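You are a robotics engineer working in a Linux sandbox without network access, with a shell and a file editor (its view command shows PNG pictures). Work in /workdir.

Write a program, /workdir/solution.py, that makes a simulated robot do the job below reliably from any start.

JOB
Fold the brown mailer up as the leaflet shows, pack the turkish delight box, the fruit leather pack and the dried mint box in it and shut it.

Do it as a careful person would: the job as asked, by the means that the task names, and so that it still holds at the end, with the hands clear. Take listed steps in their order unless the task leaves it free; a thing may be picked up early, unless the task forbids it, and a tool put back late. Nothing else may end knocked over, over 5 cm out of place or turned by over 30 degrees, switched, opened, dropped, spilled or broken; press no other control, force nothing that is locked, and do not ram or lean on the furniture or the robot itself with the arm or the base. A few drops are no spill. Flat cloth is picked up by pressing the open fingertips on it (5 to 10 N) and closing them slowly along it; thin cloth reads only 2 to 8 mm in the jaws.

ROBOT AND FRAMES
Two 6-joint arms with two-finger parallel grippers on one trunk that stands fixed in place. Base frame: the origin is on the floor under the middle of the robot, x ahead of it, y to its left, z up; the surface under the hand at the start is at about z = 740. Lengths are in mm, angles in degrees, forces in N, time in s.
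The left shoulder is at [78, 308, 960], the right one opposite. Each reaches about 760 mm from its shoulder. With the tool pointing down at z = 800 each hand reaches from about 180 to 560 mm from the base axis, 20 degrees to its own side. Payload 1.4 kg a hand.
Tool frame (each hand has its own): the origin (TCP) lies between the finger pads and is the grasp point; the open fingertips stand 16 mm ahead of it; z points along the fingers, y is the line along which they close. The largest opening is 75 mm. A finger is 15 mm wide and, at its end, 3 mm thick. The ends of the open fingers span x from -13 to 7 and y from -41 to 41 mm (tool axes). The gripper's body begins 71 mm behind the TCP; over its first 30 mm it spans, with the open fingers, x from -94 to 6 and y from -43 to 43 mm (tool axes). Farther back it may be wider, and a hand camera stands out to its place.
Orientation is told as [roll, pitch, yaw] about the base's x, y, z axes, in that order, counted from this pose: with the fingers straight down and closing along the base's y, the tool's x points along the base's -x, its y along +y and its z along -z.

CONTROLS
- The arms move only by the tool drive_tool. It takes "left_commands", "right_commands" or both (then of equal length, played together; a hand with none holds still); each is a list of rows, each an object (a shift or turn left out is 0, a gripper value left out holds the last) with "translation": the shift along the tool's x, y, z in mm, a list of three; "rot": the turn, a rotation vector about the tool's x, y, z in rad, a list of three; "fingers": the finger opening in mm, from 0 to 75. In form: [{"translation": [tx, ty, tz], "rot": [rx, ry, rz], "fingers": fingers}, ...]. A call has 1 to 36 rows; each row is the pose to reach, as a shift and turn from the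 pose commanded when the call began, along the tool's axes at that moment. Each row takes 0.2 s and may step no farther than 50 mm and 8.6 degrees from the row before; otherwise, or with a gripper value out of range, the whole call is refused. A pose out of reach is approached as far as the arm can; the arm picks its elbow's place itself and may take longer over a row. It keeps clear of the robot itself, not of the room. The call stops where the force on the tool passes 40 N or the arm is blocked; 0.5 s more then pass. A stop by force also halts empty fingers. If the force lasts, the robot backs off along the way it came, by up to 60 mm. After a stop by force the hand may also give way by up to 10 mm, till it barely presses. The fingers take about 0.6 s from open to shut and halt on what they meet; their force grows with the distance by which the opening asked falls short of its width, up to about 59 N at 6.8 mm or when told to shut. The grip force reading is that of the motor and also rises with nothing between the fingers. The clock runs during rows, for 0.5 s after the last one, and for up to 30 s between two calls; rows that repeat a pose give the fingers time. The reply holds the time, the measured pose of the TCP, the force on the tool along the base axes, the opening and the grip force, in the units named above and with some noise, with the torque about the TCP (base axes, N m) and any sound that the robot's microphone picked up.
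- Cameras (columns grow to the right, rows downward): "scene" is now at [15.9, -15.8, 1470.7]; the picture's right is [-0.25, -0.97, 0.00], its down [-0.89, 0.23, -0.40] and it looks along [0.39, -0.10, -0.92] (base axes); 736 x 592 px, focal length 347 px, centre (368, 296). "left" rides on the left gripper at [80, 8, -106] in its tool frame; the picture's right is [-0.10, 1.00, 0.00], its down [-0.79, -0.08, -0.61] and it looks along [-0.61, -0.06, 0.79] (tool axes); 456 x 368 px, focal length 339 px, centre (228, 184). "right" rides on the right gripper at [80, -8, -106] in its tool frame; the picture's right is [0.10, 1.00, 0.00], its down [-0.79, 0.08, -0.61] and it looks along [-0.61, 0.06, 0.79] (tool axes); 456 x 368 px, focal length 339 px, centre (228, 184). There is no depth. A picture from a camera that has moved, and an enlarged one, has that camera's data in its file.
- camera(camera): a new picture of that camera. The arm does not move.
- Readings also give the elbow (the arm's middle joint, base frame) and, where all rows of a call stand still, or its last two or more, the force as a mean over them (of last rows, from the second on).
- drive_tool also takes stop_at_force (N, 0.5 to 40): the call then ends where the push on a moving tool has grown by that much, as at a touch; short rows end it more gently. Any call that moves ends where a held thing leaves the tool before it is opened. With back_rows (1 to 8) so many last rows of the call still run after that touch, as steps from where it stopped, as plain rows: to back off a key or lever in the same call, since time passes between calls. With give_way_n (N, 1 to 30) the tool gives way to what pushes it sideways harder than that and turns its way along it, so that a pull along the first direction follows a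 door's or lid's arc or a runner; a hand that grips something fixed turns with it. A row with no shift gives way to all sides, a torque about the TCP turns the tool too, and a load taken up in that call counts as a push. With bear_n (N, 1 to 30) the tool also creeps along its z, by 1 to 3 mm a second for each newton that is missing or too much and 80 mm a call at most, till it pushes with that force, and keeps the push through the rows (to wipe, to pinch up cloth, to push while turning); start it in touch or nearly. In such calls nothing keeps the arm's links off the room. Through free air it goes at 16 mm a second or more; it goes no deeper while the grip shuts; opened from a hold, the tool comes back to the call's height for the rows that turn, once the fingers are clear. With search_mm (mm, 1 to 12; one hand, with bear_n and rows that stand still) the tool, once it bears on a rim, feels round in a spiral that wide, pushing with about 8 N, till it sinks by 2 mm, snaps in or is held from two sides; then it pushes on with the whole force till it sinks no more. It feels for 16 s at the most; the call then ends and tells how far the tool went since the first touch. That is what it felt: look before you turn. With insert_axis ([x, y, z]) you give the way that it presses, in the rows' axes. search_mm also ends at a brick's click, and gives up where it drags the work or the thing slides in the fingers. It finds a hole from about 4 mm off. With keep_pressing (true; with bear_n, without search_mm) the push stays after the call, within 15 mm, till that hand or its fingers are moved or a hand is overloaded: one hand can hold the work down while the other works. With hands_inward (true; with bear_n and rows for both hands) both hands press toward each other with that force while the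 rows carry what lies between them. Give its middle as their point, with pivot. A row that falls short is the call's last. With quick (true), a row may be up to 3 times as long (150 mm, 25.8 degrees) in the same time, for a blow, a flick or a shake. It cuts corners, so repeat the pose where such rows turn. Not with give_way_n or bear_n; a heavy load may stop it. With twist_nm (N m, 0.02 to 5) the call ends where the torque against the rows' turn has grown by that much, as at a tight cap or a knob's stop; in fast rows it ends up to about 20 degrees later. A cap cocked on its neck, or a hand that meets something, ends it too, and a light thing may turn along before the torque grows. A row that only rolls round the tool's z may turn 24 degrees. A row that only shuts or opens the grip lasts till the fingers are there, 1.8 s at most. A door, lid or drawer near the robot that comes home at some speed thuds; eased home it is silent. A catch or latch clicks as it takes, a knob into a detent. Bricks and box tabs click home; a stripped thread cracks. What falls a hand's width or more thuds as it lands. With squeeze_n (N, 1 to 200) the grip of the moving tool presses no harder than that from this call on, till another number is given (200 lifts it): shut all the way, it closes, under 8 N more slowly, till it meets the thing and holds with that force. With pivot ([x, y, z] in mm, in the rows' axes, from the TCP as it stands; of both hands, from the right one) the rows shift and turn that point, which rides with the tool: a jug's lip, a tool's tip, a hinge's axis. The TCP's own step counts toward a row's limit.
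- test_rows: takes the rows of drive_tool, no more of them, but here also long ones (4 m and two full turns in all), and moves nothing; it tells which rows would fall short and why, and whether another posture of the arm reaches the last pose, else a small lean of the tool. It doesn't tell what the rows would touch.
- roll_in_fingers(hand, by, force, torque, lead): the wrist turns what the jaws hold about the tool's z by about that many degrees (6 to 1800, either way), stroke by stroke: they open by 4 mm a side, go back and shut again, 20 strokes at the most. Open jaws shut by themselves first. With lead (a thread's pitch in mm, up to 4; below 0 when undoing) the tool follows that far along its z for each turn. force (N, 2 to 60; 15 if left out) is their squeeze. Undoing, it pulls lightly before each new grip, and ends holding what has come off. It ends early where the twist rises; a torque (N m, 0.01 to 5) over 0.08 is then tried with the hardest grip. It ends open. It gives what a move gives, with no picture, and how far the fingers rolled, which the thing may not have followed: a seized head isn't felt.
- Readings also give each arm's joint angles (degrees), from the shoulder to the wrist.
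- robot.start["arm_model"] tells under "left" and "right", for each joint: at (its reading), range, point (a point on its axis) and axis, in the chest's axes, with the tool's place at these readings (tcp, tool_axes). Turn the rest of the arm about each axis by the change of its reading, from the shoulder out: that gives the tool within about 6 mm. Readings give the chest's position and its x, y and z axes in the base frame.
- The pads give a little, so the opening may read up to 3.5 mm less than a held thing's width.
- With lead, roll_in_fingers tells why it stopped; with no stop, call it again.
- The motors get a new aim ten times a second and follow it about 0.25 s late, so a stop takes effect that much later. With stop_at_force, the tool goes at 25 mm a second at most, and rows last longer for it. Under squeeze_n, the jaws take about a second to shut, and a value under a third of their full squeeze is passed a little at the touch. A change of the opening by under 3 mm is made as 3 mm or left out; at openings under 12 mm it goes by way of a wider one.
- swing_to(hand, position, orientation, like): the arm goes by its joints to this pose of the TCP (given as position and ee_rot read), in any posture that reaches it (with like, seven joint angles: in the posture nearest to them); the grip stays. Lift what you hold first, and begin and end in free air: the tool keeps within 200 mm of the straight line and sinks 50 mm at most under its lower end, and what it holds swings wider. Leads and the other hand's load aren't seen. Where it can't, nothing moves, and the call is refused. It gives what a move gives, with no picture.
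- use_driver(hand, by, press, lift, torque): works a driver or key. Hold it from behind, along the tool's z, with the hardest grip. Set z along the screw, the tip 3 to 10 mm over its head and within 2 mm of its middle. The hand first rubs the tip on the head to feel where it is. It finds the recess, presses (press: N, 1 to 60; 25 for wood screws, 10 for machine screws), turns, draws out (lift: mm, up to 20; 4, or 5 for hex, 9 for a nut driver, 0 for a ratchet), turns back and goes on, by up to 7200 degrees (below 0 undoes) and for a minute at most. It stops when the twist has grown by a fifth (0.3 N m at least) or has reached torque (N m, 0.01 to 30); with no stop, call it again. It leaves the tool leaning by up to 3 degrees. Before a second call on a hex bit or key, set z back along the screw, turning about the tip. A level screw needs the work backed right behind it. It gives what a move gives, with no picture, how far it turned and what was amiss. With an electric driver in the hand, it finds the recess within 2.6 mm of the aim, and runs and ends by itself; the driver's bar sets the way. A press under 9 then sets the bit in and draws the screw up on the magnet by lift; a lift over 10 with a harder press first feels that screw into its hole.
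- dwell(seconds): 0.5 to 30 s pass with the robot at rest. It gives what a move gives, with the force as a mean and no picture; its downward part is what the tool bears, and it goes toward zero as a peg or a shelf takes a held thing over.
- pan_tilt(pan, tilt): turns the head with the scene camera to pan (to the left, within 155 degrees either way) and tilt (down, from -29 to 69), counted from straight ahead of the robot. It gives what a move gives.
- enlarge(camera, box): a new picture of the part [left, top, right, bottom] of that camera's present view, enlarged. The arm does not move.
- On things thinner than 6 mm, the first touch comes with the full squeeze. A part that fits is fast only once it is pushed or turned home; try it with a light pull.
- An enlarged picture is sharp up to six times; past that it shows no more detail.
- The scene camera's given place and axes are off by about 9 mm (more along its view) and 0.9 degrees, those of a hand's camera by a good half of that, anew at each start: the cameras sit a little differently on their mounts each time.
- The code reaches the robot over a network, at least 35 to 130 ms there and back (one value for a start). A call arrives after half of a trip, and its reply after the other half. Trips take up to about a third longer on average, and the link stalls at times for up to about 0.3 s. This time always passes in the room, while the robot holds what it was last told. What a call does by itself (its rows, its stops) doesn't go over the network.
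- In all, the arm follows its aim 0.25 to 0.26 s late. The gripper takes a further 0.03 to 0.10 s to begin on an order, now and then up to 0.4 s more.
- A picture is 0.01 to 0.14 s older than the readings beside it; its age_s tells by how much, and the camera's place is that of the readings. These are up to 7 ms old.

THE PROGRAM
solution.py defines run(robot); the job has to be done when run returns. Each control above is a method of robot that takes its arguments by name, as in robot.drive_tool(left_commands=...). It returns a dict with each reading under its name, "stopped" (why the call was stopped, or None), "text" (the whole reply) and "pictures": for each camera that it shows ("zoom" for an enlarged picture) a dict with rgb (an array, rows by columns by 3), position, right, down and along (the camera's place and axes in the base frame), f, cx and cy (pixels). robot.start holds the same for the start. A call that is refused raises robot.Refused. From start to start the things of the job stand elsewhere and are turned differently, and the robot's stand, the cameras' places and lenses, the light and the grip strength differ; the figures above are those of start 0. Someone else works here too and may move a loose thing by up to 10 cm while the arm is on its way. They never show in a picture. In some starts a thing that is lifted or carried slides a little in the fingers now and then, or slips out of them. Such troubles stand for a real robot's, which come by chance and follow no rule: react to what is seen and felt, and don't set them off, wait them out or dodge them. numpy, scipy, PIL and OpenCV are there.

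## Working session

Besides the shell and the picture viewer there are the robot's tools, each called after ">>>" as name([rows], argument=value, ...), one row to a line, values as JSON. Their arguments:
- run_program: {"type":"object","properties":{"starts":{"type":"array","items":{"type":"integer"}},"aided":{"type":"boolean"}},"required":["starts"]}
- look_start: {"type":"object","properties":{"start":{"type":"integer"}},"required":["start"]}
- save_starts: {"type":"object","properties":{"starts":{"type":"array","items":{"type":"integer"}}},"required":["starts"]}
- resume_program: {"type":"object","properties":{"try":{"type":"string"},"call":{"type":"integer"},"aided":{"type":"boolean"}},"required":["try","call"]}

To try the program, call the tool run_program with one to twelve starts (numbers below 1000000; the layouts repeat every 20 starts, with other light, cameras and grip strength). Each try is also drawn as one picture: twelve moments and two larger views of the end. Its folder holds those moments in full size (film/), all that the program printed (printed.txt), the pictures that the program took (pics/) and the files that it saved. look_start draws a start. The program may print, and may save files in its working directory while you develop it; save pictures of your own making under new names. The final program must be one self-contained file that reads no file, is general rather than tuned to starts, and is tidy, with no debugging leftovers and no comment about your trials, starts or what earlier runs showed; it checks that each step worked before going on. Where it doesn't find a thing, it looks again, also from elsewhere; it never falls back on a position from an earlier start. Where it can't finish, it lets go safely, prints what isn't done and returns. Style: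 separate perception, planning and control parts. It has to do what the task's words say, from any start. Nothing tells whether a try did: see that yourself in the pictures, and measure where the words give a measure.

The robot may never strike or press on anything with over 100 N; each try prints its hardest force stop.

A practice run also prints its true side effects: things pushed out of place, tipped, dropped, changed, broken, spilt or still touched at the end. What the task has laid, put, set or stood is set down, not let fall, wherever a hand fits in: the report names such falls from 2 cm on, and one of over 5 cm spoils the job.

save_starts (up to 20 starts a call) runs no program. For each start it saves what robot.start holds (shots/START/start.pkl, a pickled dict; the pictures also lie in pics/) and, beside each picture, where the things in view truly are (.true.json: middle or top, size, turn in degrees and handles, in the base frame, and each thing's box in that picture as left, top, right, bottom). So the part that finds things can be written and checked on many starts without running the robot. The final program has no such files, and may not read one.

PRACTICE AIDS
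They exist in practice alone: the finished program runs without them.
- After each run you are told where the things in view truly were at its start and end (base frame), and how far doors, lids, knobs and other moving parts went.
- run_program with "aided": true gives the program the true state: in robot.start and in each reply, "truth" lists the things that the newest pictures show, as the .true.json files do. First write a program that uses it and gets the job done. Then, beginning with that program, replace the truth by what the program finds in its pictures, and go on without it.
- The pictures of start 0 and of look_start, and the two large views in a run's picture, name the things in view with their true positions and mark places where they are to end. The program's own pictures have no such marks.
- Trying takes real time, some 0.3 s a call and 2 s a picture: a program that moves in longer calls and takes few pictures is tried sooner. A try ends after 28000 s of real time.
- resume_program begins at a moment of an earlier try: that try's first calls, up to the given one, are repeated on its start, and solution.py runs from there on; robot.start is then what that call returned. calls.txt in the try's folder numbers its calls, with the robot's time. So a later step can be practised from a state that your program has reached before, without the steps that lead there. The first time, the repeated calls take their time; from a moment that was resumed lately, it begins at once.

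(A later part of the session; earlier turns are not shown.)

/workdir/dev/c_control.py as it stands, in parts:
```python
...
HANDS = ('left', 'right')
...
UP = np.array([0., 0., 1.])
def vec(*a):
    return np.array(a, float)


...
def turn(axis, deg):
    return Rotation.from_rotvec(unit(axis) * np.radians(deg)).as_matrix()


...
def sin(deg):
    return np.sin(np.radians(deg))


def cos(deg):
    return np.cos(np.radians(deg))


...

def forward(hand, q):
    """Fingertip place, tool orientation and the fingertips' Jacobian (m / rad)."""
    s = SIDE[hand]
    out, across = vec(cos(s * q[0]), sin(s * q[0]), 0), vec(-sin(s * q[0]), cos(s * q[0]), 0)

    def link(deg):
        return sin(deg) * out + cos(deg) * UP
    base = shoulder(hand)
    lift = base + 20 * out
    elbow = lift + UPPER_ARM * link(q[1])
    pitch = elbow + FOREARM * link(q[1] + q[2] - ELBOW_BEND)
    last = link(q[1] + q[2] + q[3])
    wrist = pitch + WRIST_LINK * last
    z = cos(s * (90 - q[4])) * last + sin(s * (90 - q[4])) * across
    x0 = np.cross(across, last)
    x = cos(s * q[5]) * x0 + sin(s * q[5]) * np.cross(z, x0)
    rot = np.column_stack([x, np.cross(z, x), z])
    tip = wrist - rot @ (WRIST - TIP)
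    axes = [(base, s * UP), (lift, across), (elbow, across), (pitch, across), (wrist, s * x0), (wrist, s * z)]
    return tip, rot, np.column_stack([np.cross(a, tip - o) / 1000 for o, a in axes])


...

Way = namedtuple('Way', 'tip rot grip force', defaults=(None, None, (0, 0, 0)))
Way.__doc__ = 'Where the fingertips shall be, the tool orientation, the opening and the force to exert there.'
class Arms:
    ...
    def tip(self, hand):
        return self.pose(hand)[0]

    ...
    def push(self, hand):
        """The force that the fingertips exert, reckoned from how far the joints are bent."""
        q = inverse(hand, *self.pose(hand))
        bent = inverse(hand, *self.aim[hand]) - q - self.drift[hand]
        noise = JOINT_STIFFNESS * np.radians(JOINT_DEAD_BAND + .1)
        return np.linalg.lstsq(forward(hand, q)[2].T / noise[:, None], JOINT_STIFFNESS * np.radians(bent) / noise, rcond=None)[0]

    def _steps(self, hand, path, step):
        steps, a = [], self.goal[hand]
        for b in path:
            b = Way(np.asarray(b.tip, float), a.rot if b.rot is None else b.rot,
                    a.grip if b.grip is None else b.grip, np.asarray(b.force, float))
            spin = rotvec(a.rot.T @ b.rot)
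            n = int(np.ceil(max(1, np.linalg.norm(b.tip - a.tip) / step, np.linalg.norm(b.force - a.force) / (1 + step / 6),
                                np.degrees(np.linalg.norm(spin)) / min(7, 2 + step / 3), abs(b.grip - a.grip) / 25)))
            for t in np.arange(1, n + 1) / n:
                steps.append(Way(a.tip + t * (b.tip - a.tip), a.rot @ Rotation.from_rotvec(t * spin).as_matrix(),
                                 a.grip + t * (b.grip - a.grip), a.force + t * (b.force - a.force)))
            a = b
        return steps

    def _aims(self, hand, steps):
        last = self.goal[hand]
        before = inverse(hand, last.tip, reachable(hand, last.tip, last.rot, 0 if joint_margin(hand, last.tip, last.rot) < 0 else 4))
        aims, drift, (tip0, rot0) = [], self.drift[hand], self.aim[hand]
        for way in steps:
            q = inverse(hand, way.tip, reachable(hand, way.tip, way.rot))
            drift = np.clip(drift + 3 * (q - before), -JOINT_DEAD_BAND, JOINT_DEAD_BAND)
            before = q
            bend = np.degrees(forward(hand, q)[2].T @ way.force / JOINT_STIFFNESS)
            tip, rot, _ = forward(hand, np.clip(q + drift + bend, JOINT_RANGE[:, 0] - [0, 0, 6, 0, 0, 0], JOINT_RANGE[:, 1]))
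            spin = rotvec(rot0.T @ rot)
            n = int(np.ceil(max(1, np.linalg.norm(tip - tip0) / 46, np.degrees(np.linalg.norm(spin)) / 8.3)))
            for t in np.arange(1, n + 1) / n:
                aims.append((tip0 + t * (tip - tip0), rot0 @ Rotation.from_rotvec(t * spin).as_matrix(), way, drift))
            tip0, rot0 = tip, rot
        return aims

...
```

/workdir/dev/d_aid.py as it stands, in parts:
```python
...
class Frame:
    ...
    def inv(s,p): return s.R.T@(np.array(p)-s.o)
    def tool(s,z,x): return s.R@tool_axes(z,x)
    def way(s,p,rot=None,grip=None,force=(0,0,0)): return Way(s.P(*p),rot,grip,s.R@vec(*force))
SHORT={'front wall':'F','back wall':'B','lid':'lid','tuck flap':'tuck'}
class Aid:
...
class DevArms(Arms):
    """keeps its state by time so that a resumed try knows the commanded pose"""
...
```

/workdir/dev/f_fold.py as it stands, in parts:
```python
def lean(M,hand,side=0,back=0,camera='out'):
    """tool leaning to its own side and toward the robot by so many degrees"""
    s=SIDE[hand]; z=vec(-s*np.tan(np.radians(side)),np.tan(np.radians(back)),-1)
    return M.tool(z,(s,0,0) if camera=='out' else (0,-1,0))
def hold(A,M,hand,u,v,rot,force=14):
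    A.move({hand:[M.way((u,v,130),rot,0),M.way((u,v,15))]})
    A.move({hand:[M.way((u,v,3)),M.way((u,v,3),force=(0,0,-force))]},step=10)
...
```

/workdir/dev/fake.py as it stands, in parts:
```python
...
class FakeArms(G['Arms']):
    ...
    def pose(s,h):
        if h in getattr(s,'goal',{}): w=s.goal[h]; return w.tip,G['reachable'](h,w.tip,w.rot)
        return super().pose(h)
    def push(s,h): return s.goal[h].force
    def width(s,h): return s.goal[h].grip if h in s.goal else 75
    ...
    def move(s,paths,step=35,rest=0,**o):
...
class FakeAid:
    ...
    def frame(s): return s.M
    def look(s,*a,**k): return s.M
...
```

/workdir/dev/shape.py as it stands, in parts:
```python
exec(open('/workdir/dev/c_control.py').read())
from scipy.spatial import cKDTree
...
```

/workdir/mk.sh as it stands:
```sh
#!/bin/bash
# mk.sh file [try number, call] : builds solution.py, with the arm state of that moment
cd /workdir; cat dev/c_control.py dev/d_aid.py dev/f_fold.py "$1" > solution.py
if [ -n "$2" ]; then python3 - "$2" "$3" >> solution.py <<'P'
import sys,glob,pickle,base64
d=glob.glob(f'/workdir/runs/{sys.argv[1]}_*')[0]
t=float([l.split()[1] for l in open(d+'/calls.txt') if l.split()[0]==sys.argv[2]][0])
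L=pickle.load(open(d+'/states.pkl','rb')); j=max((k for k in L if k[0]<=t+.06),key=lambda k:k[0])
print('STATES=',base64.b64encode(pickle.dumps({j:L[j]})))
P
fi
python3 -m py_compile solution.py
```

>>> resume_program(try="013_start7", call=4, aided=true)

```text
start 7: the program ran to its end; ended at 56 s after 37 calls; force stops 0; side effects: none; picture: runs/021_start7/film.png
truly, at the start (base frame, mm): brown mailer middle [322.0, -32.0, 741.0], turned -76.0 degrees; turkish delight box middle [512.0, 265.0, 751.0], turned 23.0 degrees; brown mailer inside top [326.0, -31.0, 743.0], turned -76.0 degrees; fruit leather pack middle [563.0, 176.0, 749.0], turned 8.0 degrees; dried mint box middle [366.0, 329.0, 749.0], turned 113.0 degrees; brown mailer right outer wall middle [352.0, -155.0, 741.0], turned to -0.0 degrees (shut 90.0, open 0.0); brown mailer front wall middle [236.0, -53.0, 741.0], turned to 0.0 degrees (shut 90.0, open 0.0); brown mailer back wall middle [409.0, -11.0, 741.0], turned to -0.0 degrees (shut 90.0, open 0.0); brown mailer right front ear middle [265.0, -165.0, 741.0], turned to -0.0 degrees (shut 90.0, open 0.0); brown mailer right back ear middle [435.0, -123.0, 741.0], turned to 0.0 degrees (shut 90.0, open 0.0); brown mailer right wall top middle [361.0, -189.0, 741.0], turned to 0.0 degrees (shut 90.0, open 0.0); brown mailer right inner wall middle [369.0, -224.0, 741.0], turned to 0.0 degrees (shut 90.0, open 0.0); brown mailer left outer wall middle [293.0, 90.0, 741.0], turned to -0.0 degrees (shut 90.0, open 0.0); brown mailer left inner wall middle [276.0, 159.0, 741.0], turned to 0.0 degrees (shut 90.0, open 0.0); brown mailer left front ear middle [210.0, 59.0, 741.0], turned to -0.0 degrees (shut 90.0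, open 0.0); brown mailer left back ear middle [380.0, 100.0, 741.0], turned to 0.0 degrees (shut 90.0, open 0.0)
truly, at the end (base frame, mm): brown mailer middle [387.0, -51.0, 744.0], turned -85.0 degrees; turkish delight box middle [512.0, 265.0, 751.0], turned 23.0 degrees; brown mailer inside top [391.0, -51.0, 745.0], turned -85.0 degrees; fruit leather pack middle [563.0, 176.0, 749.0], turned 8.0 degrees; dried mint box middle [366.0, 329.0, 749.0], turned 113.0 degrees; brown mailer right back ear middle [484.0, -153.0, 756.0], turned to 35.2 degrees (shut 90.0, open 0.0); brown mailer right lid wing middle [572.0, -141.0, 742.0], turned to -0.0 degrees (shut 90.0, open 0.0); brown mailer left inner wall middle [369.0, 145.0, 744.0], turned to 0.0 degrees (shut 90.0, open 0.0); brown mailer left front ear middle [289.0, 55.0, 747.0], turned to 0.0 degrees (shut 90.0, open 0.0); brown mailer left wall top middle [372.0, 110.0, 744.0], turned to 0.1 degrees (shut 90.0, open 0.0); brown mailer right wall top middle [401.0, -212.0, 744.0], turned to 0.1 degrees (shut 90.0, open 0.0); brown mailer right inner wall middle [405.0, -248.0, 744.0], turned to -0.0 degrees (shut 90.0, open 0.0); brown mailer right outer wall middle [398.0, -177.0, 744.0], turned to 0.0 degrees (shut 90.0, open 0.0); brown mailer left outer wall middle [375.0, 74.0, 744.0], turned to 0.0 degrees (shut 90.0, open 0.0); brown mailer back wall middle [476.0, -43.0, 742.0], turned to 2.2 degrees (shut 90.0, open 0.0); brown mailer lid middle [563.0, -35.0, 742.0], turned to -0.1 degrees (shut 90.0, open 0.0)
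truly, parts that move: brown mailer right outer wall turns from 90 (shut) to 0 (open) degrees: -0 at the start, -0 to -0 on the way, 0 at the end; brown mailer front wall turns from 90 (shut) to 0 (open) degrees: 0 at the start, 0 to 0 on the way, 0 at the end; brown mailer back wall turns from 90 (shut) to 0 (open) degrees: -0 at the start, -0 to 12.8 on the way, 2.2 at the end; brown mailer right front ear turns from 90 (shut) to 0 (open) degrees: -0 at the start, -0 to -0 on the way, 0 at the end; brown mailer right back ear turns from 90 (shut) to 0 (open) degrees: 0 at the start, 0 to 95.6 on the way, 35.2 at the end; brown mailer right wall top turns from 90 (shut) to 0 (open) degrees: 0 at the start, 0 to 0.1 on the way, 0.1 at the end; brown mailer right inner wall turns from 90 (shut) to 0 (open) degrees: 0 at the start, 0 to 0 on the way, -0 at the end; brown mailer left outer wall turns from 90 (shut) to 0 (open) degrees: -0 at the start, -0 to -0 on the way, 0 at the end
state 9.4 9.4 0.2
[held]  | [387.0, -53.0, 741.0] -85.0 0 | l:[8.7 4.2 3.7] e[ 0.9 -4.   0.7] F[  1.1   1.5 -18.7]
  edge z -0.2 [137.   84.5  -0.2] off -5.0
[ear] rbe=44 | [387.0, -53.0, 741.0] -85.0 0 | r:[103.7  84.7  39.9] e[ 0.9 -0.3  0.5] F[-5.2  0.1 -2.7]
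[free] rbe=17 | [387.0, -53.0, 741.0] -85.0 0 | r:[165.4 103.5  18.7] e[ 0.4 -1.  -1.3] F[ 0.5 -1.   0.2]
[under] rbe=45 | [387.0, -53.0, 741.0] -85.0 0 | r:[ 90.  101.7   1.1] e[-6.  -2.8 -1.9] F[-1.7 -0.4  0.6]
[15] B=13 rbe=44 | [388.0, -52.0, 741.0] -85.0 0 | r:[ 89.2 100.1  11.7] e[-5.7 -2.7 -1.9] F[-3.5 -0.8  5.4]
[45] rbe=96 | [388.0, -52.0, 741.0] -85.0 0 | r:[82.  81.2 51.5] e[-12.9 -10.9  15.4] F[-2.  -0.3  1.3]
[75] B=2 rbe=47 | [388.0, -52.0, 741.0] -85.0 0 | r:[67.3 51.6 58.3] e[-13.3 -20.1   8. ] F[ 0.8 -0.4  0.1]
[105] B=2 rbe=47 | [388.0, -52.0, 741.0] -85.0 0 | r:[69.6 24.2 48. ] e[ -6.3 -22.6  -4.4] F[ 0.9 -0.6 -0.2]
[115] B=2 rbe=47 | [388.0, -52.0, 741.0] -85.0 0 | r:[71.1 16.7 42.4] e[ -4.8 -22.1  -7.8] F[ 0.7 -0.4 -0.5]
[120] B=2 rbe=47 | [388.0, -52.0, 741.0] -85.0 0 | r:[84.  19.2 35.6] e[  8.1 -15.6 -13. ] F[-1.3 -0.2 -1.6]
[alone] B=2 rbe=47 | [387.0, -51.0, 743.0] -85.0 2 | r:[83.9 19.6 35.4] e[  6.9 -16.2 -13.2] F[-0.9 -0.  -1.1]
[140] B=2 rbe=47 | [387.0, -51.0, 743.0] -85.0 2 | r:[86.  14.4 18.3] e[  9.   -7.7 -20.6] F[0.2 0.1 0.5]
[160] B=2 rbe=36 | [387.0, -51.0, 743.0] -85.0 1 | r:[86.5  3.8  4.1] e[  9.5  -8.8 -21.1] F[0.4 0.  1.2]
[167] B=2 rbe=34 | [387.0, -51.0, 741.0] -85.0 0 | r:[86.   2.6  2.3] e[  9.   -7.9 -17.4] F[-0.3  0.1 -0.5]
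[rest] B=2 rbe=35 | [387.0, -51.0, 744.0] -85.0 2 | r:[161.4 121.1 135.7] e[-0.6  1.2  5.7] F[-1.   0.9 -2. ]
```

```bash
cd /workdir
python3 - <<'E'
s=open('/workdir/dev/c_control.py').read()
s=s.replace("""    return tip, rot, np.column_stack([np.cross(a, tip - o) / 1000 for o, a in axes])""","""    return tip, rot, np.column_stack([np.cross(a, tip + aside * rot[:, 1] - o) / 1000 for o, a in axes])""")
s=s.replace('''def forward(hand, q):
    """Fingertip place, tool orientation and the fingertips' Jacobian (m / rad)."""''','''def forward(hand, q, aside=0.):
    """Fingertip place, tool orientation and the Jacobian (m / rad) of a point so far aside along the closing line."""''')
s=s.replace("""Way = namedtuple('Way', 'tip rot grip force', defaults=(None, None, (0, 0, 0)))""","""Way = namedtuple('Way', 'tip rot grip force aside', defaults=(None, None, (0, 0, 0), 0.))""")
s=s.replace("a.grip if b.grip is None else b.grip, np.asarray(b.force, float))","a.grip if b.grip is None else b.grip, np.asarray(b.force, float), b.aside)")
s=s.replace("a.force + t * (b.force - a.force)))","a.force + t * (b.force - a.force), a.aside + t * (b.aside - a.aside)))")
s=s.replace("forward(hand, q)[2].T @ way.force","forward(hand, q, way.aside)[2].T @ way.force")
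s=s.replace("forward(hand, q)[2].T / noise","forward(hand, q, self.goal[hand].aside)[2].T / noise")
open('/workdir/dev/c_control.py','w').write(s)
s=open('/workdir/dev/d_aid.py').read()
s=s.replace("def way(s,p,rot=None,grip=None,force=(0,0,0)): return Way(s.P(*p),rot,grip,s.R@vec(*force))","def way(s,p,rot=None,grip=None,force=(0,0,0),aside=0.): return Way(s.P(*p),rot,grip,s.R@vec(*force),aside)")
open('/workdir/dev/d_aid.py','w').write(s)
E
cat >> dev/f_fold.py <<'E'
def pincer(A,M,h,edge,out,rot,deg=45,squeeze=10,press=25,D=None):
    """rot: upright orientation, closing along out"""
    edge=vec(*edge,0); out=vec(*out,0); axis=M.R@np.cross(out,UP); sg=np.sign((M.R.T@rot[:,1])@out)
    def W(p,which,a,grip,force=(0,0,0),share=1,half=37.5):
        R=turn(axis,a)@rot
        return M.way(np.array(p)-which*sg*half*(M.R.T@R[:,1]),R,grip,force,share*which*sg*half)
    P=edge+6*out
    A.move({h:[W(P+60*UP,1,-8,75),W(P+15*UP,1,-8,75)]})
    A.move({h:[W(P+2*UP,1,-8,75),W(P+2*UP,1,-8,75,-2*UP)]},step=6)
    at=lambda which: M.inv(A.tip(h)+which*sg*A.width(h)/2*A.pose(h)[1][:,1])
    z=at(1)[2]; P=edge-6*out+z*UP
    A.move({h:[W(P,1,-8,75,-2*UP-2*out),W(P,1,-8,75,-2*UP)]},step=6); P=at(1); print('  pad at',P-edge,z.round(1))
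    Q=P-75*out+3*UP
    A.move({h:[W(P,1,-2,75,-4*UP),W(Q,-1,-2,75,-press*UP,0)]},step=12); print('  tips',at(1),at(-1),M.R.T@A.push(h))
    if D: D.look('pressed',hands=[])
    A.move({h:[W(Q,-1,-2,55,-press*UP,0)]},rest=4,squeeze_n=squeeze); print('  width',A.width(h))
    path=[W(Q,-1,-2,55,-press*UP,1,36)]
    for a in np.arange(4,deg+1,6):
        path.append(W(Q,-1,a,55,-press*UP,1,36))
        if D and a%12==4:
            A.move({h:path},step=10); path=[]; D.look(a,hands=[]); print('  tips',at(1),at(-1),A.width(h))
    if path: A.move({h:path},step=10)
    A.move({h:[W(Q,-1,deg,75),W(Q+40*UP,-1,deg,75),W(Q+100*UP,-1,0,75)]},step=20,squeeze_n=200)
E
cat > dev/x.py <<'E'
def run(robot):
    A=DevArms(robot); D=Aid(robot,A); M=D.frame()
    A.move({'left':[M.way((-250,0,130))]})
    pincer(A,M,'right',(25,-121.5),(0,-1),lean(M,'right'),46,D=D); D.look('rest',hands=[])
E
./mk.sh dev/x.py 013 4; python3 dev/fake.py 385 -51 -85
```

```text
move 10 pincer:318 right leans 5
move 11 pincer:319 right leans 11
move 12 pincer:320 right leans 16
dry run done
```

>>> resume_program(try="013_start7", call=4, aided=true)

```text
start 7: the program ran to its end; ended at 38 s after 19 calls; force stops 0; side effects: none; picture: runs/022_start7/film.png
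truly, at the start (base frame, mm): brown mailer middle [322.0, -32.0, 741.0], turned -76.0 degrees; turkish delight box middle [512.0, 265.0, 751.0], turned 23.0 degrees; brown mailer inside top [326.0, -31.0, 743.0], turned -76.0 degrees; fruit leather pack middle [563.0, 176.0, 749.0], turned 8.0 degrees; dried mint box middle [366.0, 329.0, 749.0], turned 113.0 degrees; brown mailer right outer wall middle [352.0, -155.0, 741.0], turned to -0.0 degrees (shut 90.0, open 0.0); brown mailer front wall middle [236.0, -53.0, 741.0], turned to 0.0 degrees (shut 90.0, open 0.0); brown mailer back wall middle [409.0, -11.0, 741.0], turned to -0.0 degrees (shut 90.0, open 0.0); brown mailer right front ear middle [265.0, -165.0, 741.0], turned to -0.0 degrees (shut 90.0, open 0.0); brown mailer right back ear middle [435.0, -123.0, 741.0], turned to 0.0 degrees (shut 90.0, open 0.0); brown mailer right wall top middle [361.0, -189.0, 741.0], turned to 0.0 degrees (shut 90.0, open 0.0); brown mailer right inner wall middle [369.0, -224.0, 741.0], turned to 0.0 degrees (shut 90.0, open 0.0); brown mailer left outer wall middle [293.0, 90.0, 741.0], turned to -0.0 degrees (shut 90.0, open 0.0); brown mailer left inner wall middle [276.0, 159.0, 741.0], turned to 0.0 degrees (shut 90.0, open 0.0); brown mailer left front ear middle [210.0, 59.0, 741.0], turned to -0.0 degrees (shut 90.0, open 0.0); brown mailer left back ear middle [380.0, 100.0, 741.0], turned to 0.0 degrees (shut 90.0, open 0.0)
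truly, at the end (base frame, mm): brown mailer middle [386.0, -50.0, 742.0], turned -85.0 degrees; turkish delight box middle [512.0, 265.0, 751.0], turned 23.0 degrees; brown mailer inside top [390.0, -50.0, 743.0], turned -85.0 degrees; fruit leather pack middle [563.0, 176.0, 749.0], turned 8.0 degrees; dried mint box middle [366.0, 329.0, 749.0], turned 113.0 degrees; brown mailer front wall middle [298.0, -58.0, 743.0], turned to 2.5 degrees (shut 90.0, open 0.0); brown mailer right front ear middle [308.0, -172.0, 743.0], turned to 0.0 degrees (shut 90.0, open 0.0); brown mailer left inner wall middle [370.0, 146.0, 742.0], turned to -0.0 degrees (shut 90.0, open 0.0); brown mailer left wall top middle [373.0, 111.0, 742.0], turned to 0.1 degrees (shut 90.0, open 0.0); brown mailer right outer wall middle [396.0, -176.0, 742.0], turned to 0.1 degrees (shut 90.0, open 0.0); brown mailer left front ear middle [289.0, 57.0, 743.0], turned to 0.0 degrees (shut 90.0, open 0.0); brown mailer left outer wall middle [376.0, 75.0, 742.0], turned to 0.1 degrees (shut 90.0, open 0.0); brown mailer right wall top middle [399.0, -212.0, 742.0], turned to 0.1 degrees (shut 90.0, open 0.0); brown mailer back wall middle [475.0, -43.0, 742.0], turned to -0.0 degrees (shut 90.0, open 0.0); brown mailer left back ear middle [464.0, 71.0, 742.0], turned to 0.0 degrees (shut 90.0, open 0.0); brown mailer right inner wall middle [402.0, -247.0, 742.0], turned to -0.0 degrees (shut 90.0, open 0.0)
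truly, parts that move: brown mailer right outer wall turns from 90 (shut) to 0 (open) degrees: -0 at the start, -0 to 0.1 on the way, 0.1 at the end; brown mailer front wall turns from 90 (shut) to 0 (open) degrees: 0 at the start, 0 to 6.5 on the way, 2.5 at the end; brown mailer back wall turns from 90 (shut) to 0 (open) degrees: -0 at the start, -0 to -0 on the way, -0 at the end; brown mailer right front ear turns from 90 (shut) to 0 (open) degrees: -0 at the start, -0 to -0 on the way, 0 at the end; brown mailer right back ear turns from 90 (shut) to 0 (open) degrees: 0 at the start, 0 to 0 on the way, 0 at the end; brown mailer right wall top turns from 90 (shut) to 0 (open) degrees: 0 at the start, 0 to 0.1 on the way, 0.1 at the end; brown mailer right inner wall turns from 90 (shut) to 0 (open) degrees: 0 at the start, 0 to 0 on the way, -0 at the end; brown mailer left outer wall turns from 90 (shut) to 0 (open) degrees: -0 at the start, -0 to 0.1 on the way, 0.1 at the end
state 9.4 9.4 0.2
  pad at [ 2.9 -4.7  1.6] 1.8
  tips [  27.4 -128.5    0.8] [ 27.7 -54.    2.6] [  0.3   0.4 -25.3]
[pressed]  | [386.0, -51.0, 742.0] -85.0 0 |
  width 67.0
[4] F=6 | [385.0, -51.0, 741.0] -85.0 0 |
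  tips [  27.4 -122.     7. ] [ 27.6 -55.5   2.3] 66.7
[16] F=2 | [386.0, -50.0, 742.0] -85.0 0 |
  tips [  27.2 -109.9   17.6] [ 27.  -56.9   2.4] 55.1
[28] F=2 | [386.0, -50.0, 742.0] -85.0 0 |
  tips [  27.9 -104.6   27.7] [ 27.4 -56.4   2.2] 54.5
[40] F=2 | [386.0, -50.0, 742.0] -85.0 0 |
  tips [ 28.5 -99.3  34.9] [ 27.  -55.7   2.6] 54.3
[rest] F=2 | [386.0, -50.0, 742.0] -85.0 0 |
```

```bash
cd /workdir && python3 - <<'E'
s=open('/workdir/dev/f_fold.py').read()
s=s.replace("A.move({h:[W(P,1,-8,75,-2*UP-2*out),W(P,1,-8,75,-2*UP)]},step=6)","A.move({h:[W(P,1,-8,75,-2*UP-3*out)]},step=6)")
s=s.replace("for a in np.arange(4,deg+1,6):","for a in np.arange(2,deg+1,4):").replace("if D and a%12==4:","if D:")
s=s.replace("print('  tips',at(1),at(-1),A.width(h))","print('  tips',at(1),at(-1),A.width(h),A.reading[h+'_gripper_force']); a<20 and A.robot.enlarge(camera=h,box=[100,100,380,324])")
open('/workdir/dev/f_fold.py','w').write(s)
E
sed -i "s/lean(M,'right'),46,D=D/lean(M,'right'),34,14,28,D=D/" dev/x.py; ./mk.sh dev/x.py 013 4
```

```text
(no output)
```

>>> resume_program(try="013_start7", call=4, aided=true)

```text
start 7: the program ran to its end; ended at 42 s after 33 calls; force stops 0; side effects: none; picture: runs/023_start7/film.png
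truly, at the start (base frame, mm): brown mailer middle [322.0, -32.0, 741.0], turned -76.0 degrees; turkish delight box middle [512.0, 265.0, 751.0], turned 23.0 degrees; brown mailer inside top [326.0, -31.0, 743.0], turned -76.0 degrees; fruit leather pack middle [563.0, 176.0, 749.0], turned 8.0 degrees; dried mint box middle [366.0, 329.0, 749.0], turned 113.0 degrees; brown mailer right outer wall middle [352.0, -155.0, 741.0], turned to -0.0 degrees (shut 90.0, open 0.0); brown mailer front wall middle [236.0, -53.0, 741.0], turned to 0.0 degrees (shut 90.0, open 0.0); brown mailer back wall middle [409.0, -11.0, 741.0], turned to -0.0 degrees (shut 90.0, open 0.0); brown mailer right front ear middle [265.0, -165.0, 741.0], turned to -0.0 degrees (shut 90.0, open 0.0); brown mailer right back ear middle [435.0, -123.0, 741.0], turned to 0.0 degrees (shut 90.0, open 0.0); brown mailer right wall top middle [361.0, -189.0, 741.0], turned to 0.0 degrees (shut 90.0, open 0.0); brown mailer right inner wall middle [369.0, -224.0, 741.0], turned to 0.0 degrees (shut 90.0, open 0.0); brown mailer left outer wall middle [293.0, 90.0, 741.0], turned to -0.0 degrees (shut 90.0, open 0.0); brown mailer left inner wall middle [276.0, 159.0, 741.0], turned to 0.0 degrees (shut 90.0, open 0.0); brown mailer left front ear middle [210.0, 59.0, 741.0], turned to -0.0 degrees (shut 90.0, open 0.0); brown mailer left back ear middle [380.0, 100.0, 741.0], turned to 0.0 degrees (shut 90.0, open 0.0)
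truly, at the end (base frame, mm): brown mailer middle [395.0, -49.0, 742.0], turned -85.0 degrees; turkish delight box middle [512.0, 265.0, 751.0], turned 23.0 degrees; brown mailer inside top [399.0, -49.0, 743.0], turned -85.0 degrees; fruit leather pack middle [563.0, 176.0, 749.0], turned 8.0 degrees; dried mint box middle [366.0, 329.0, 749.0], turned 113.0 degrees; brown mailer front wall middle [308.0, -56.0, 750.0], turned to 15.4 degrees (shut 90.0, open 0.0); brown mailer right front ear middle [319.0, -171.0, 750.0], turned to 0.0 degrees (shut 90.0, open 0.0); brown mailer left inner wall middle [379.0, 147.0, 742.0], turned to -0.0 degrees (shut 90.0, open 0.0); brown mailer left wall top middle [382.0, 112.0, 742.0], turned to 0.1 degrees (shut 90.0, open 0.0); brown mailer right outer wall middle [406.0, -175.0, 742.0], turned to 0.2 degrees (shut 90.0, open 0.0); brown mailer left front ear middle [299.0, 58.0, 750.0], turned to 0.0 degrees (shut 90.0, open 0.0); brown mailer left outer wall middle [385.0, 76.0, 742.0], turned to 0.1 degrees (shut 90.0, open 0.0); brown mailer right wall top middle [409.0, -210.0, 742.0], turned to 0.1 degrees (shut 90.0, open 0.0); brown mailer back wall middle [484.0, -42.0, 742.0], turned to -0.0 degrees (shut 90.0, open 0.0); brown mailer right inner wall middle [412.0, -246.0, 742.0], turned to -0.0 degrees (shut 90.0, open 0.0); brown mailer left back ear middle [473.0, 73.0, 742.0], turned to 0.0 degrees (shut 90.0, open 0.0)
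truly, parts that move: brown mailer right outer wall turns from 90 (shut) to 0 (open) degrees: -0 at the start, -0 to 0.2 on the way, 0.2 at the end; brown mailer front wall turns from 90 (shut) to 0 (open) degrees: 0 at the start, 0 to 36.6 on the way, 15.4 at the end; brown mailer back wall turns from 90 (shut) to 0 (open) degrees: -0 at the start, -0 to -0 on the way, -0 at the end; brown mailer right front ear turns from 90 (shut) to 0 (open) degrees: -0 at the start, -0 to -0 on the way, 0 at the end; brown mailer right back ear turns from 90 (shut) to 0 (open) degrees: 0 at the start, 0 to 0 on the way, 0 at the end; brown mailer right wall top turns from 90 (shut) to 0 (open) degrees: 0 at the start, 0 to 0.1 on the way, 0.1 at the end; brown mailer right inner wall turns from 90 (shut) to 0 (open) degrees: 0 at the start, 0 to 0 on the way, -0 at the end; brown mailer left outer wall turns from 90 (shut) to 0 (open) degrees: -0 at the start, -0 to 0.1 on the way, 0.1 at the end
state 9.4 9.4 0.2
  pad at [ 0.2 10.   2. ] 1.8
  tips [  24.9 -114.5    0.4] [ 25.3 -39.7   2.2] [  0.3   0.3 -27.8]
[pressed]  | [393.0, -50.0, 741.0] -85.0 0 |
  width 74.0
[2] F=5 | [393.0, -50.0, 741.0] -85.0 0 |
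  tips [  26.4 -116.1    4.7] [ 26.7 -42.2   0.7] 74.0 12.8
[6] F=10 | [393.0, -50.0, 741.0] -85.0 0 |
  tips [  25.7 -114.1   10.2] [ 25.9 -41.    1.4] 73.7 11.7
[10] F=14 | [393.0, -50.0, 741.0] -85.0 0 |
  tips [  25.2 -112.2   14.8] [ 25.5 -40.    1.7] 73.4 10.7
[14] F=19 | [393.0, -50.0, 741.0] -85.0 0 |
  tips [  25.2 -110.7   20.3] [ 25.4 -39.8   1.9] 73.2 16.0
[18] F=23 | [393.0, -50.0, 741.0] -85.0 0 |
  tips [  25.4 -108.4   24.8] [ 25.6 -39.5   1.9] 72.6 13.8
[22] F=28 | [393.0, -50.0, 741.0] -85.0 0 |
  tips [  25.5 -105.8   29.8] [ 25.5 -39.2   2.2] 72.1 11.0
[26] F=33 | [393.0, -50.0, 741.0] -85.0 0 |
  tips [  25.4 -103.    33.6] [ 25.6 -40.1   1.8] 70.5 9.5
[30] F=37 | [393.0, -50.0, 741.0] -85.0 0 |
  tips [  25.5 -100.4   36.9] [ 25.6 -41.4   1.8] 68.6 8.8
[34] F=15 | [395.0, -49.0, 742.0] -85.0 0 |
  tips [ 24.9 -91.7  34.3] [ 25.  -45.3   1.7] 56.7 0.1
[rest] F=15 | [395.0, -49.0, 742.0] -85.0 0 |
```

```bash
cd /workdir
tail -3 runs/023_start7/calls.txt; cat > dev/x.py <<'E'
def run(robot):
    A=DevArms(robot); D=Aid(robot,A); M=D.frame()
    h='right'; u=45; R=lean(M,h,15,20)
    RL=M.tool((1,-.3,-1),(-.3,-1,0))
    A.move({'left':[M.way((10,20,130),RL,0)],h:[M.way((u,-140,100),R,0)]})
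    hold(A,M,'left',10,20,RL,16)
    A.move({h:[M.way((u,-137,30),R),M.way((u,-135,6))]},step=15); D.look('free',hands=[h])
    E=lambda a: (u,-56.5-65*cos(a)-2,max(6,65*sin(a)-12))
    F=lambda a,c,t: (0,c*cos(a)+t*sin(a),-c*sin(a)+t*cos(a))
    A.move({h:[M.way(E(16)),M.way(E(16),force=F(16,4,0))]+[M.way(E(a),force=F(a,4,min(3,(a-15)/7))) for a in (22,30,40,50)]},step=6); D.look(50,hands=[h])
    A.move({h:[M.way(E(a),force=F(a,2,3.5)) for a in (60,70,80)]},step=6); D.look(80,hands=[h])
    W=lambda a,r=52: (u,-56.5-r*cos(a)-4*sin(a),1.5+r*sin(a)-3*cos(a))
    for a in (90,105,120):
        A.move({h:[M.way(W(a),force=F(a,1,4))]},step=6); D.look(a,hands=[h])
    A.move({h:[M.way(W(120),force=F(120,4,4))]},step=6)
    A.move({'left':[M.way((10,20,3)),M.way((-50,35,70)),M.way((-200,35,130))]},step=20); D.look('alone',hands=[h])
    A.move({h:[M.way(W(a),force=(0,1,-6)) for a in (130,140,150)]},step=6); D.look(150,hands=[h])
    A.move({h:[M.way(W(a),force=(0,0,-6)) for a in (160,167)]},step=6); D.look(167,hands=[h])
    A.move({h:[M.way(W(a),force=(0,0,-(a-90)/15)) for a in (160,140,120,100)]+[M.way(W(70)),M.way((u,-100,130))]},step=8); M=D.look('rest',hands=[h])
    hold(A,M,'left',0,35,RL,20); R=lean(M,h,25,0)
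    A.move({h:[M.way((u,-35,130),R),M.way((u,-35,50))]})
    for a in (70,50,30,10):
        A.move({h:[M.way((u,-56.5-47*cos(x)+6*sin(x),2+47*sin(x)+3*cos(x)),force=vec(0,-sin(x),-cos(x))*min(4,(90-x)/15)) for x in range(90,a-1,-10)]},step=8); D.look(f'back {a}',hands=[h])
        A.move({h:[M.way((u,-56.5-47*cos(x)+6*sin(x),2+47*sin(x))) for x in range(a,111,10)]},step=12); D.look('rest',hands=[])
E
./mk.sh dev/x.py 023 $(tail -1 runs/023_start7/calls.txt | cut -d' ' -f1); python3 dev/fake.py 395 -49 -85
```

```text
35 38.4 s enlarge
36 42.0 s drive_tool
37 42.1 s enlarge
move 4 run:327 PLATE 22 ('right', 'plate', 3)/7
dry run done
```

>>> resume_program(try="023_start7", call=37, aided=true)

```text
start 7: the program ran to its end; ended at 104 s after 44 calls; force stops 0; side effects: parcel is still touched; picture: runs/024_start7/film.png
truly, at the start (base frame, mm): brown mailer middle [322.0, -32.0, 741.0], turned -76.0 degrees; turkish delight box middle [512.0, 265.0, 751.0], turned 23.0 degrees; brown mailer inside top [326.0, -31.0, 743.0], turned -76.0 degrees; fruit leather pack middle [563.0, 176.0, 749.0], turned 8.0 degrees; dried mint box middle [366.0, 329.0, 749.0], turned 113.0 degrees; brown mailer right outer wall middle [352.0, -155.0, 741.0], turned to -0.0 degrees (shut 90.0, open 0.0); brown mailer front wall middle [236.0, -53.0, 741.0], turned to 0.0 degrees (shut 90.0, open 0.0); brown mailer back wall middle [409.0, -11.0, 741.0], turned to -0.0 degrees (shut 90.0, open 0.0); brown mailer right front ear middle [265.0, -165.0, 741.0], turned to -0.0 degrees (shut 90.0, open 0.0); brown mailer right back ear middle [435.0, -123.0, 741.0], turned to 0.0 degrees (shut 90.0, open 0.0); brown mailer right wall top middle [361.0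, -189.0, 741.0], turned to 0.0 degrees (shut 90.0, open 0.0); brown mailer right inner wall middle [369.0, -224.0, 741.0], turned to 0.0 degrees (shut 90.0, open 0.0); brown mailer left outer wall middle [293.0, 90.0, 741.0], turned to -0.0 degrees (shut 90.0, open 0.0); brown mailer left inner wall middle [276.0, 159.0, 741.0], turned to 0.0 degrees (shut 90.0, open 0.0); brown mailer left front ear middle [210.0, 59.0, 741.0], turned to -0.0 degrees (shut 90.0, open 0.0); brown mailer left back ear middle [380.0, 100.0, 741.0], turned to 0.0 degrees (shut 90.0, open 0.0)
truly, at the end (base frame, mm): brown mailer middle [460.0, -22.0, 741.0], turned -67.0 degrees; turkish delight box middle [512.0, 265.0, 751.0], turned 23.0 degrees; brown mailer inside top [463.0, -20.0, 743.0], turned -67.0 degrees; fruit leather pack middle [557.0, 195.0, 749.0], turned 23.0 degrees; dried mint box middle [366.0, 329.0, 749.0], turned 113.0 degrees; brown mailer back wall middle [542.0, 13.0, 741.0], turned to -0.0 degrees (shut 90.0, open 0.0); brown mailer front wall middle [379.0, -56.0, 747.0], turned to 10.0 degrees (shut 90.0, open 0.0); brown mailer right front ear middle [424.0, -162.0, 747.0], turned to 0.0 degrees (shut 90.0, open 0.0); brown mailer right outer wall middle [509.0, -138.0, 741.0], turned to -0.0 degrees (shut 90.0, open 0.0); brown mailer left back ear middle [496.0, 118.0, 742.0], turned to 0.1 degrees (shut 90.0, open 0.0); brown mailer left outer wall middle [411.0, 94.0, 741.0], turned to -0.0 degrees (shut 90.0, open 0.0); brown mailer right wall top middle [523.0, -171.0, 742.0], turned to 0.0 degrees (shut 90.0, open 0.0); brown mailer right back ear middle [585.0, -94.0, 742.0], turned to 0.1 degrees (shut 90.0, open 0.0); brown mailer lid middle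 [622.0, 47.0, 742.0], turned to 0.0 degrees (shut 90.0, open 0.0); brown mailer left wall top middle [397.0, 127.0, 742.0], turned to 0.1 degrees (shut 90.0, open 0.0); brown mailer right inner wall middle [537.0, -203.0, 742.0], turned to -0.0 degrees (shut 90.0, open 0.0)
truly, parts that move: brown mailer right outer wall turns from 90 (shut) to 0 (open) degrees: -0 at the start, -0 to 0.2 on the way, -0 at the end; brown mailer front wall turns from 90 (shut) to 0 (open) degrees: 0 at the start, 0 to 44.9 on the way, 10 at the end; brown mailer back wall turns from 90 (shut) to 0 (open) degrees: -0 at the start, -0 to -0 on the way, -0 at the end; brown mailer right front ear turns from 90 (shut) to 0 (open) degrees: -0 at the start, -0 to -0 on the way, 0 at the end; brown mailer right back ear turns from 90 (shut) to 0 (open) degrees: 0 at the start, 0 to 0.1 on the way, 0.1 at the end; brown mailer right wall top turns from 90 (shut) to 0 (open) degrees: 0 at the start, 0 to 0.1 on the way, 0 at the end; brown mailer right inner wall turns from 90 (shut) to 0 (open) degrees: 0 at the start, 0 to 0 on the way, -0 at the end; brown mailer left outer wall turns from 90 (shut) to 0 (open) degrees: -0 at the start, -0 to 0.1 on the way, -0 at the end
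state 42.0 42.1 0.2
[free] F=15 | [396.0, -50.0, 741.0] -85.0 0 | r:[  46.7 -138.4    3.9] e[ 2.8 -2.4 -2.1] F[-0.3  0.3  0.2]
[50] F=41 | [397.0, -50.0, 741.0] -85.0 0 | r:[  44.  -103.7   37.4] e[ 0.2 -1.5 -0.4] F[ 0.   6.1 -2.7]
[80] F=44 | [403.0, -50.0, 741.0] -82.0 0 | r:[  43.8 -101.9   41.2] e[  4.6 -22.1 -10.9] F[ 0.7  7.1 -1.3]
[90] F=45 | [406.0, -50.0, 741.0] -81.0 0 | r:[  44.4 -100.    42.8] e[  6.4 -25.8 -10.7] F[ 0.2  8.8 -3.7]
[105] F=37 | [409.0, -50.0, 741.0] -80.0 0 | r:[  45.1 -105.5   35.9] e[  7.8 -41.2 -16.6] F[ 0.7  9.7 -4.2]
[120] F=25 | [416.0, -48.0, 741.0] -77.0 0 | r:[  45.2 -113.1   24.6] e[  9.1 -52.5 -23.4] F[ 1.2  8.8 -1.5]
[alone] F=24 | [442.0, -32.0, 743.0] -72.0 1 | r:[  42.6 -115.7   30.3] e[  4.8 -22.5 -17.7] F[0.8 1.8 0.5]
[150] F=15 | [458.0, -23.0, 742.0] -67.0 0 | r:[  41.3 -120.    11.8] e[  3.3 -25.2 -18.3] F[ 0.3  1.1 -0.3]
[167] F=14 | [460.0, -22.0, 742.0] -67.0 0 | r:[  42.6 -121.6    2.2] e[  2.4 -30.9 -13.9] F[ 0.6  3.  -6. ]
[rest] F=19 | [460.0, -22.0, 742.0] -67.0 0 | r:[  10.3 -178.9  133.4] e[-1.1  0.5  3.4] F[-0.1  1.8 -3.7]
[back 70] F=19 | [460.0, -22.0, 741.0] -67.0 0 | r:[ 43.9 -77.9  44.6] e[ -1.1 -11.   -2.6] F[ 0.3 -0.2  0. ]
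[rest] F=19 | [460.0, -22.0, 741.0] -67.0 0 |
[back 50] F=19 | [460.0, -22.0, 741.0] -67.0 0 | r:[  43.  -102.7   34. ] e[ -2.  -20.6  -5.9] F[ 0.4  0.1 -0.5]
[rest] F=19 | [460.0, -22.0, 741.0] -67.0 0 |
[back 30] F=15 | [460.0, -22.0, 741.0] -67.0 0 | r:[  43.  -114.7   21.3] e[ -2.  -20.5  -6.8] F[ 0.5 -0.1 -1.3]
[rest] F=16 | [460.0, -22.0, 741.0] -67.0 0 |
[back 10]  | [460.0, -22.0, 741.0] -67.0 0 | r:[  44.1 -117.6    5.3] e[ -0.9 -15.8  -7.8] F[ 0.5  0.5 -1.2]
[rest] F=10 | [460.0, -22.0, 741.0] -67.0 0 |
```

```bash
cd /workdir
cat >> dev/f_fold.py <<'E'
def swing(A,M,h,H,out,rot,until,holder=None,down=28,squeeze=4,limit=20,stride=9,D=None):
    H=vec(*H); out=vec(*out,0); along=np.cross(UP,out); e=lambda a: cos(a)*out+sin(a)*UP; n=lambda a: cos(a)*UP-sin(a)*out
    for k in range(40):
        p=M.inv(A.tip(h))-H; a=np.degrees(np.arctan2(p@UP,p@out)); a+=360*(a<-90); r=np.hypot(p@UP,p@out)
        f=M.R.T@A.push(h); t=np.clip(f@n(a),0,limit)
        if D and k%2==0: D.look(f'a={a:.0f} r={r:.0f} t={f@n(a):.1f} c={-f@e(a):.1f}',hands=[])
        if a>until-2 or t>=limit: break
        b=min(a+stride,until); F=(t+.4)*n(b)-(squeeze+.15*t)*e(b)
        paths={h:[M.way(H+r*e(b),rot(b),0,F)]}
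        if holder: paths[holder]=[A.goal[holder]._replace(force=M.R@(-(F@out)*out-down*UP))]
        A.move(paths,step=25)
    return a,r
E
cat > dev/x.py <<'E'
def run(robot):
    A=DevArms(robot); D=Aid(robot,A); M=D.frame()
    h='right'; u=25; R=lean(M,h,12,20)
    RL=M.tool((.45,-.35,-1),(-1,0,0))
    A.move({'left':[M.way((u,30,130),RL,0)],h:[M.way((u,-140,100),R,0)]})
    hold(A,M,'left',u,30,RL,28)
    A.move({h:[M.way((u,-137,30),R),M.way((u,-135,6))]},step=15); D.look('free',hands=HANDS)
    A.move({h:[M.way((u,-120,6)),M.way((u,-120,6),force=(0,4,-1))]},step=6)
    swing(A,M,h,(u,-56.5,-8),(0,-1),lambda a:R,70,'left',D=D)
    a,r=swing(A,M,h,(u,-56.5,2),(0,-1),lambda a:R,172,'left',D=D); D.look('end')
    W=lambda a: (u,-56.5-r*cos(a),1.5+r*sin(a))
    A.move({h:[M.way(W(a),force=vec(0,sin(a),cos(a))*(a-90)/10) for a in (160,140,120,100)]+[M.way(W(70)),M.way((u,-100,130))],'left':[A.goal['left']._replace(force=-20*UP)]},step=12); M=D.look('rest',hands=[h])
E
./mk.sh dev/x.py 023 37; python3 dev/fake.py 395 -49 -85
```

```text
move 1 run:337 left leans 8
move 2 hold:270 left leans 8
move 3 hold:271 left leans 2
move 4 run:339 PLATE 21 ('right', 'plate', 3)/7
move 6 swing:331 left leans 2
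move 7 swing:331 left leans 2
move 8 swing:331 left leans 2
move 9 swing:331 left leans 2
move 10 swing:331 ARMS 23 ('fore', 'plate', 0)/1 left leans 2
move 11 swing:331 ARMS 19 ('fore', 'plate', 0)/1 left leans 2
move 12 swing:331 ARMS 17 ('fore', 'plate', 0)/1 left leans 2
move 13 swing:331 ARMS 13 ('fore', 'plate', 0)/1 left leans 2
move 14 swing:331 ARMS 9 ('fore', 'plate', 0)/1 left leans 2
move 15 swing:331 ARMS 6 ('fore', 'plate', 0)/1 left leans 2
move 16 swing:331 ARMS 6 ('fore', 'plate', 0)/1 left leans 2
move 17 swing:331 ARMS 5 ('fore', 'plate', 0)/1 left leans 2
move 18 swing:331 ARMS 6 ('fore', 'plate', 0)/1 left leans 2
move 19 swing:331 ARMS 11 ('fore', 'plate', 0)/1 left leans 2
move 20 swing:331 ARMS 8 ('fore', 'j5', 0)/1 left leans 2
move 21 swing:331 ARMS 8 ('fore', 'j5', 0)/1 left leans 2
move 22 swing:331 ARMS 11 ('fore', 'j5', 0)/1 left leans 2
move 23 swing:331 ARMS 16 ('fore', 'j5', 0)/1 left leans 2
move 24 swing:331 ARMS 22 ('fore', 'j5', 0)/1 left leans 2
move 25 run:344 ARMS -1 ('fore', 'j5', 3)/19 left leans 2
dry run done
```

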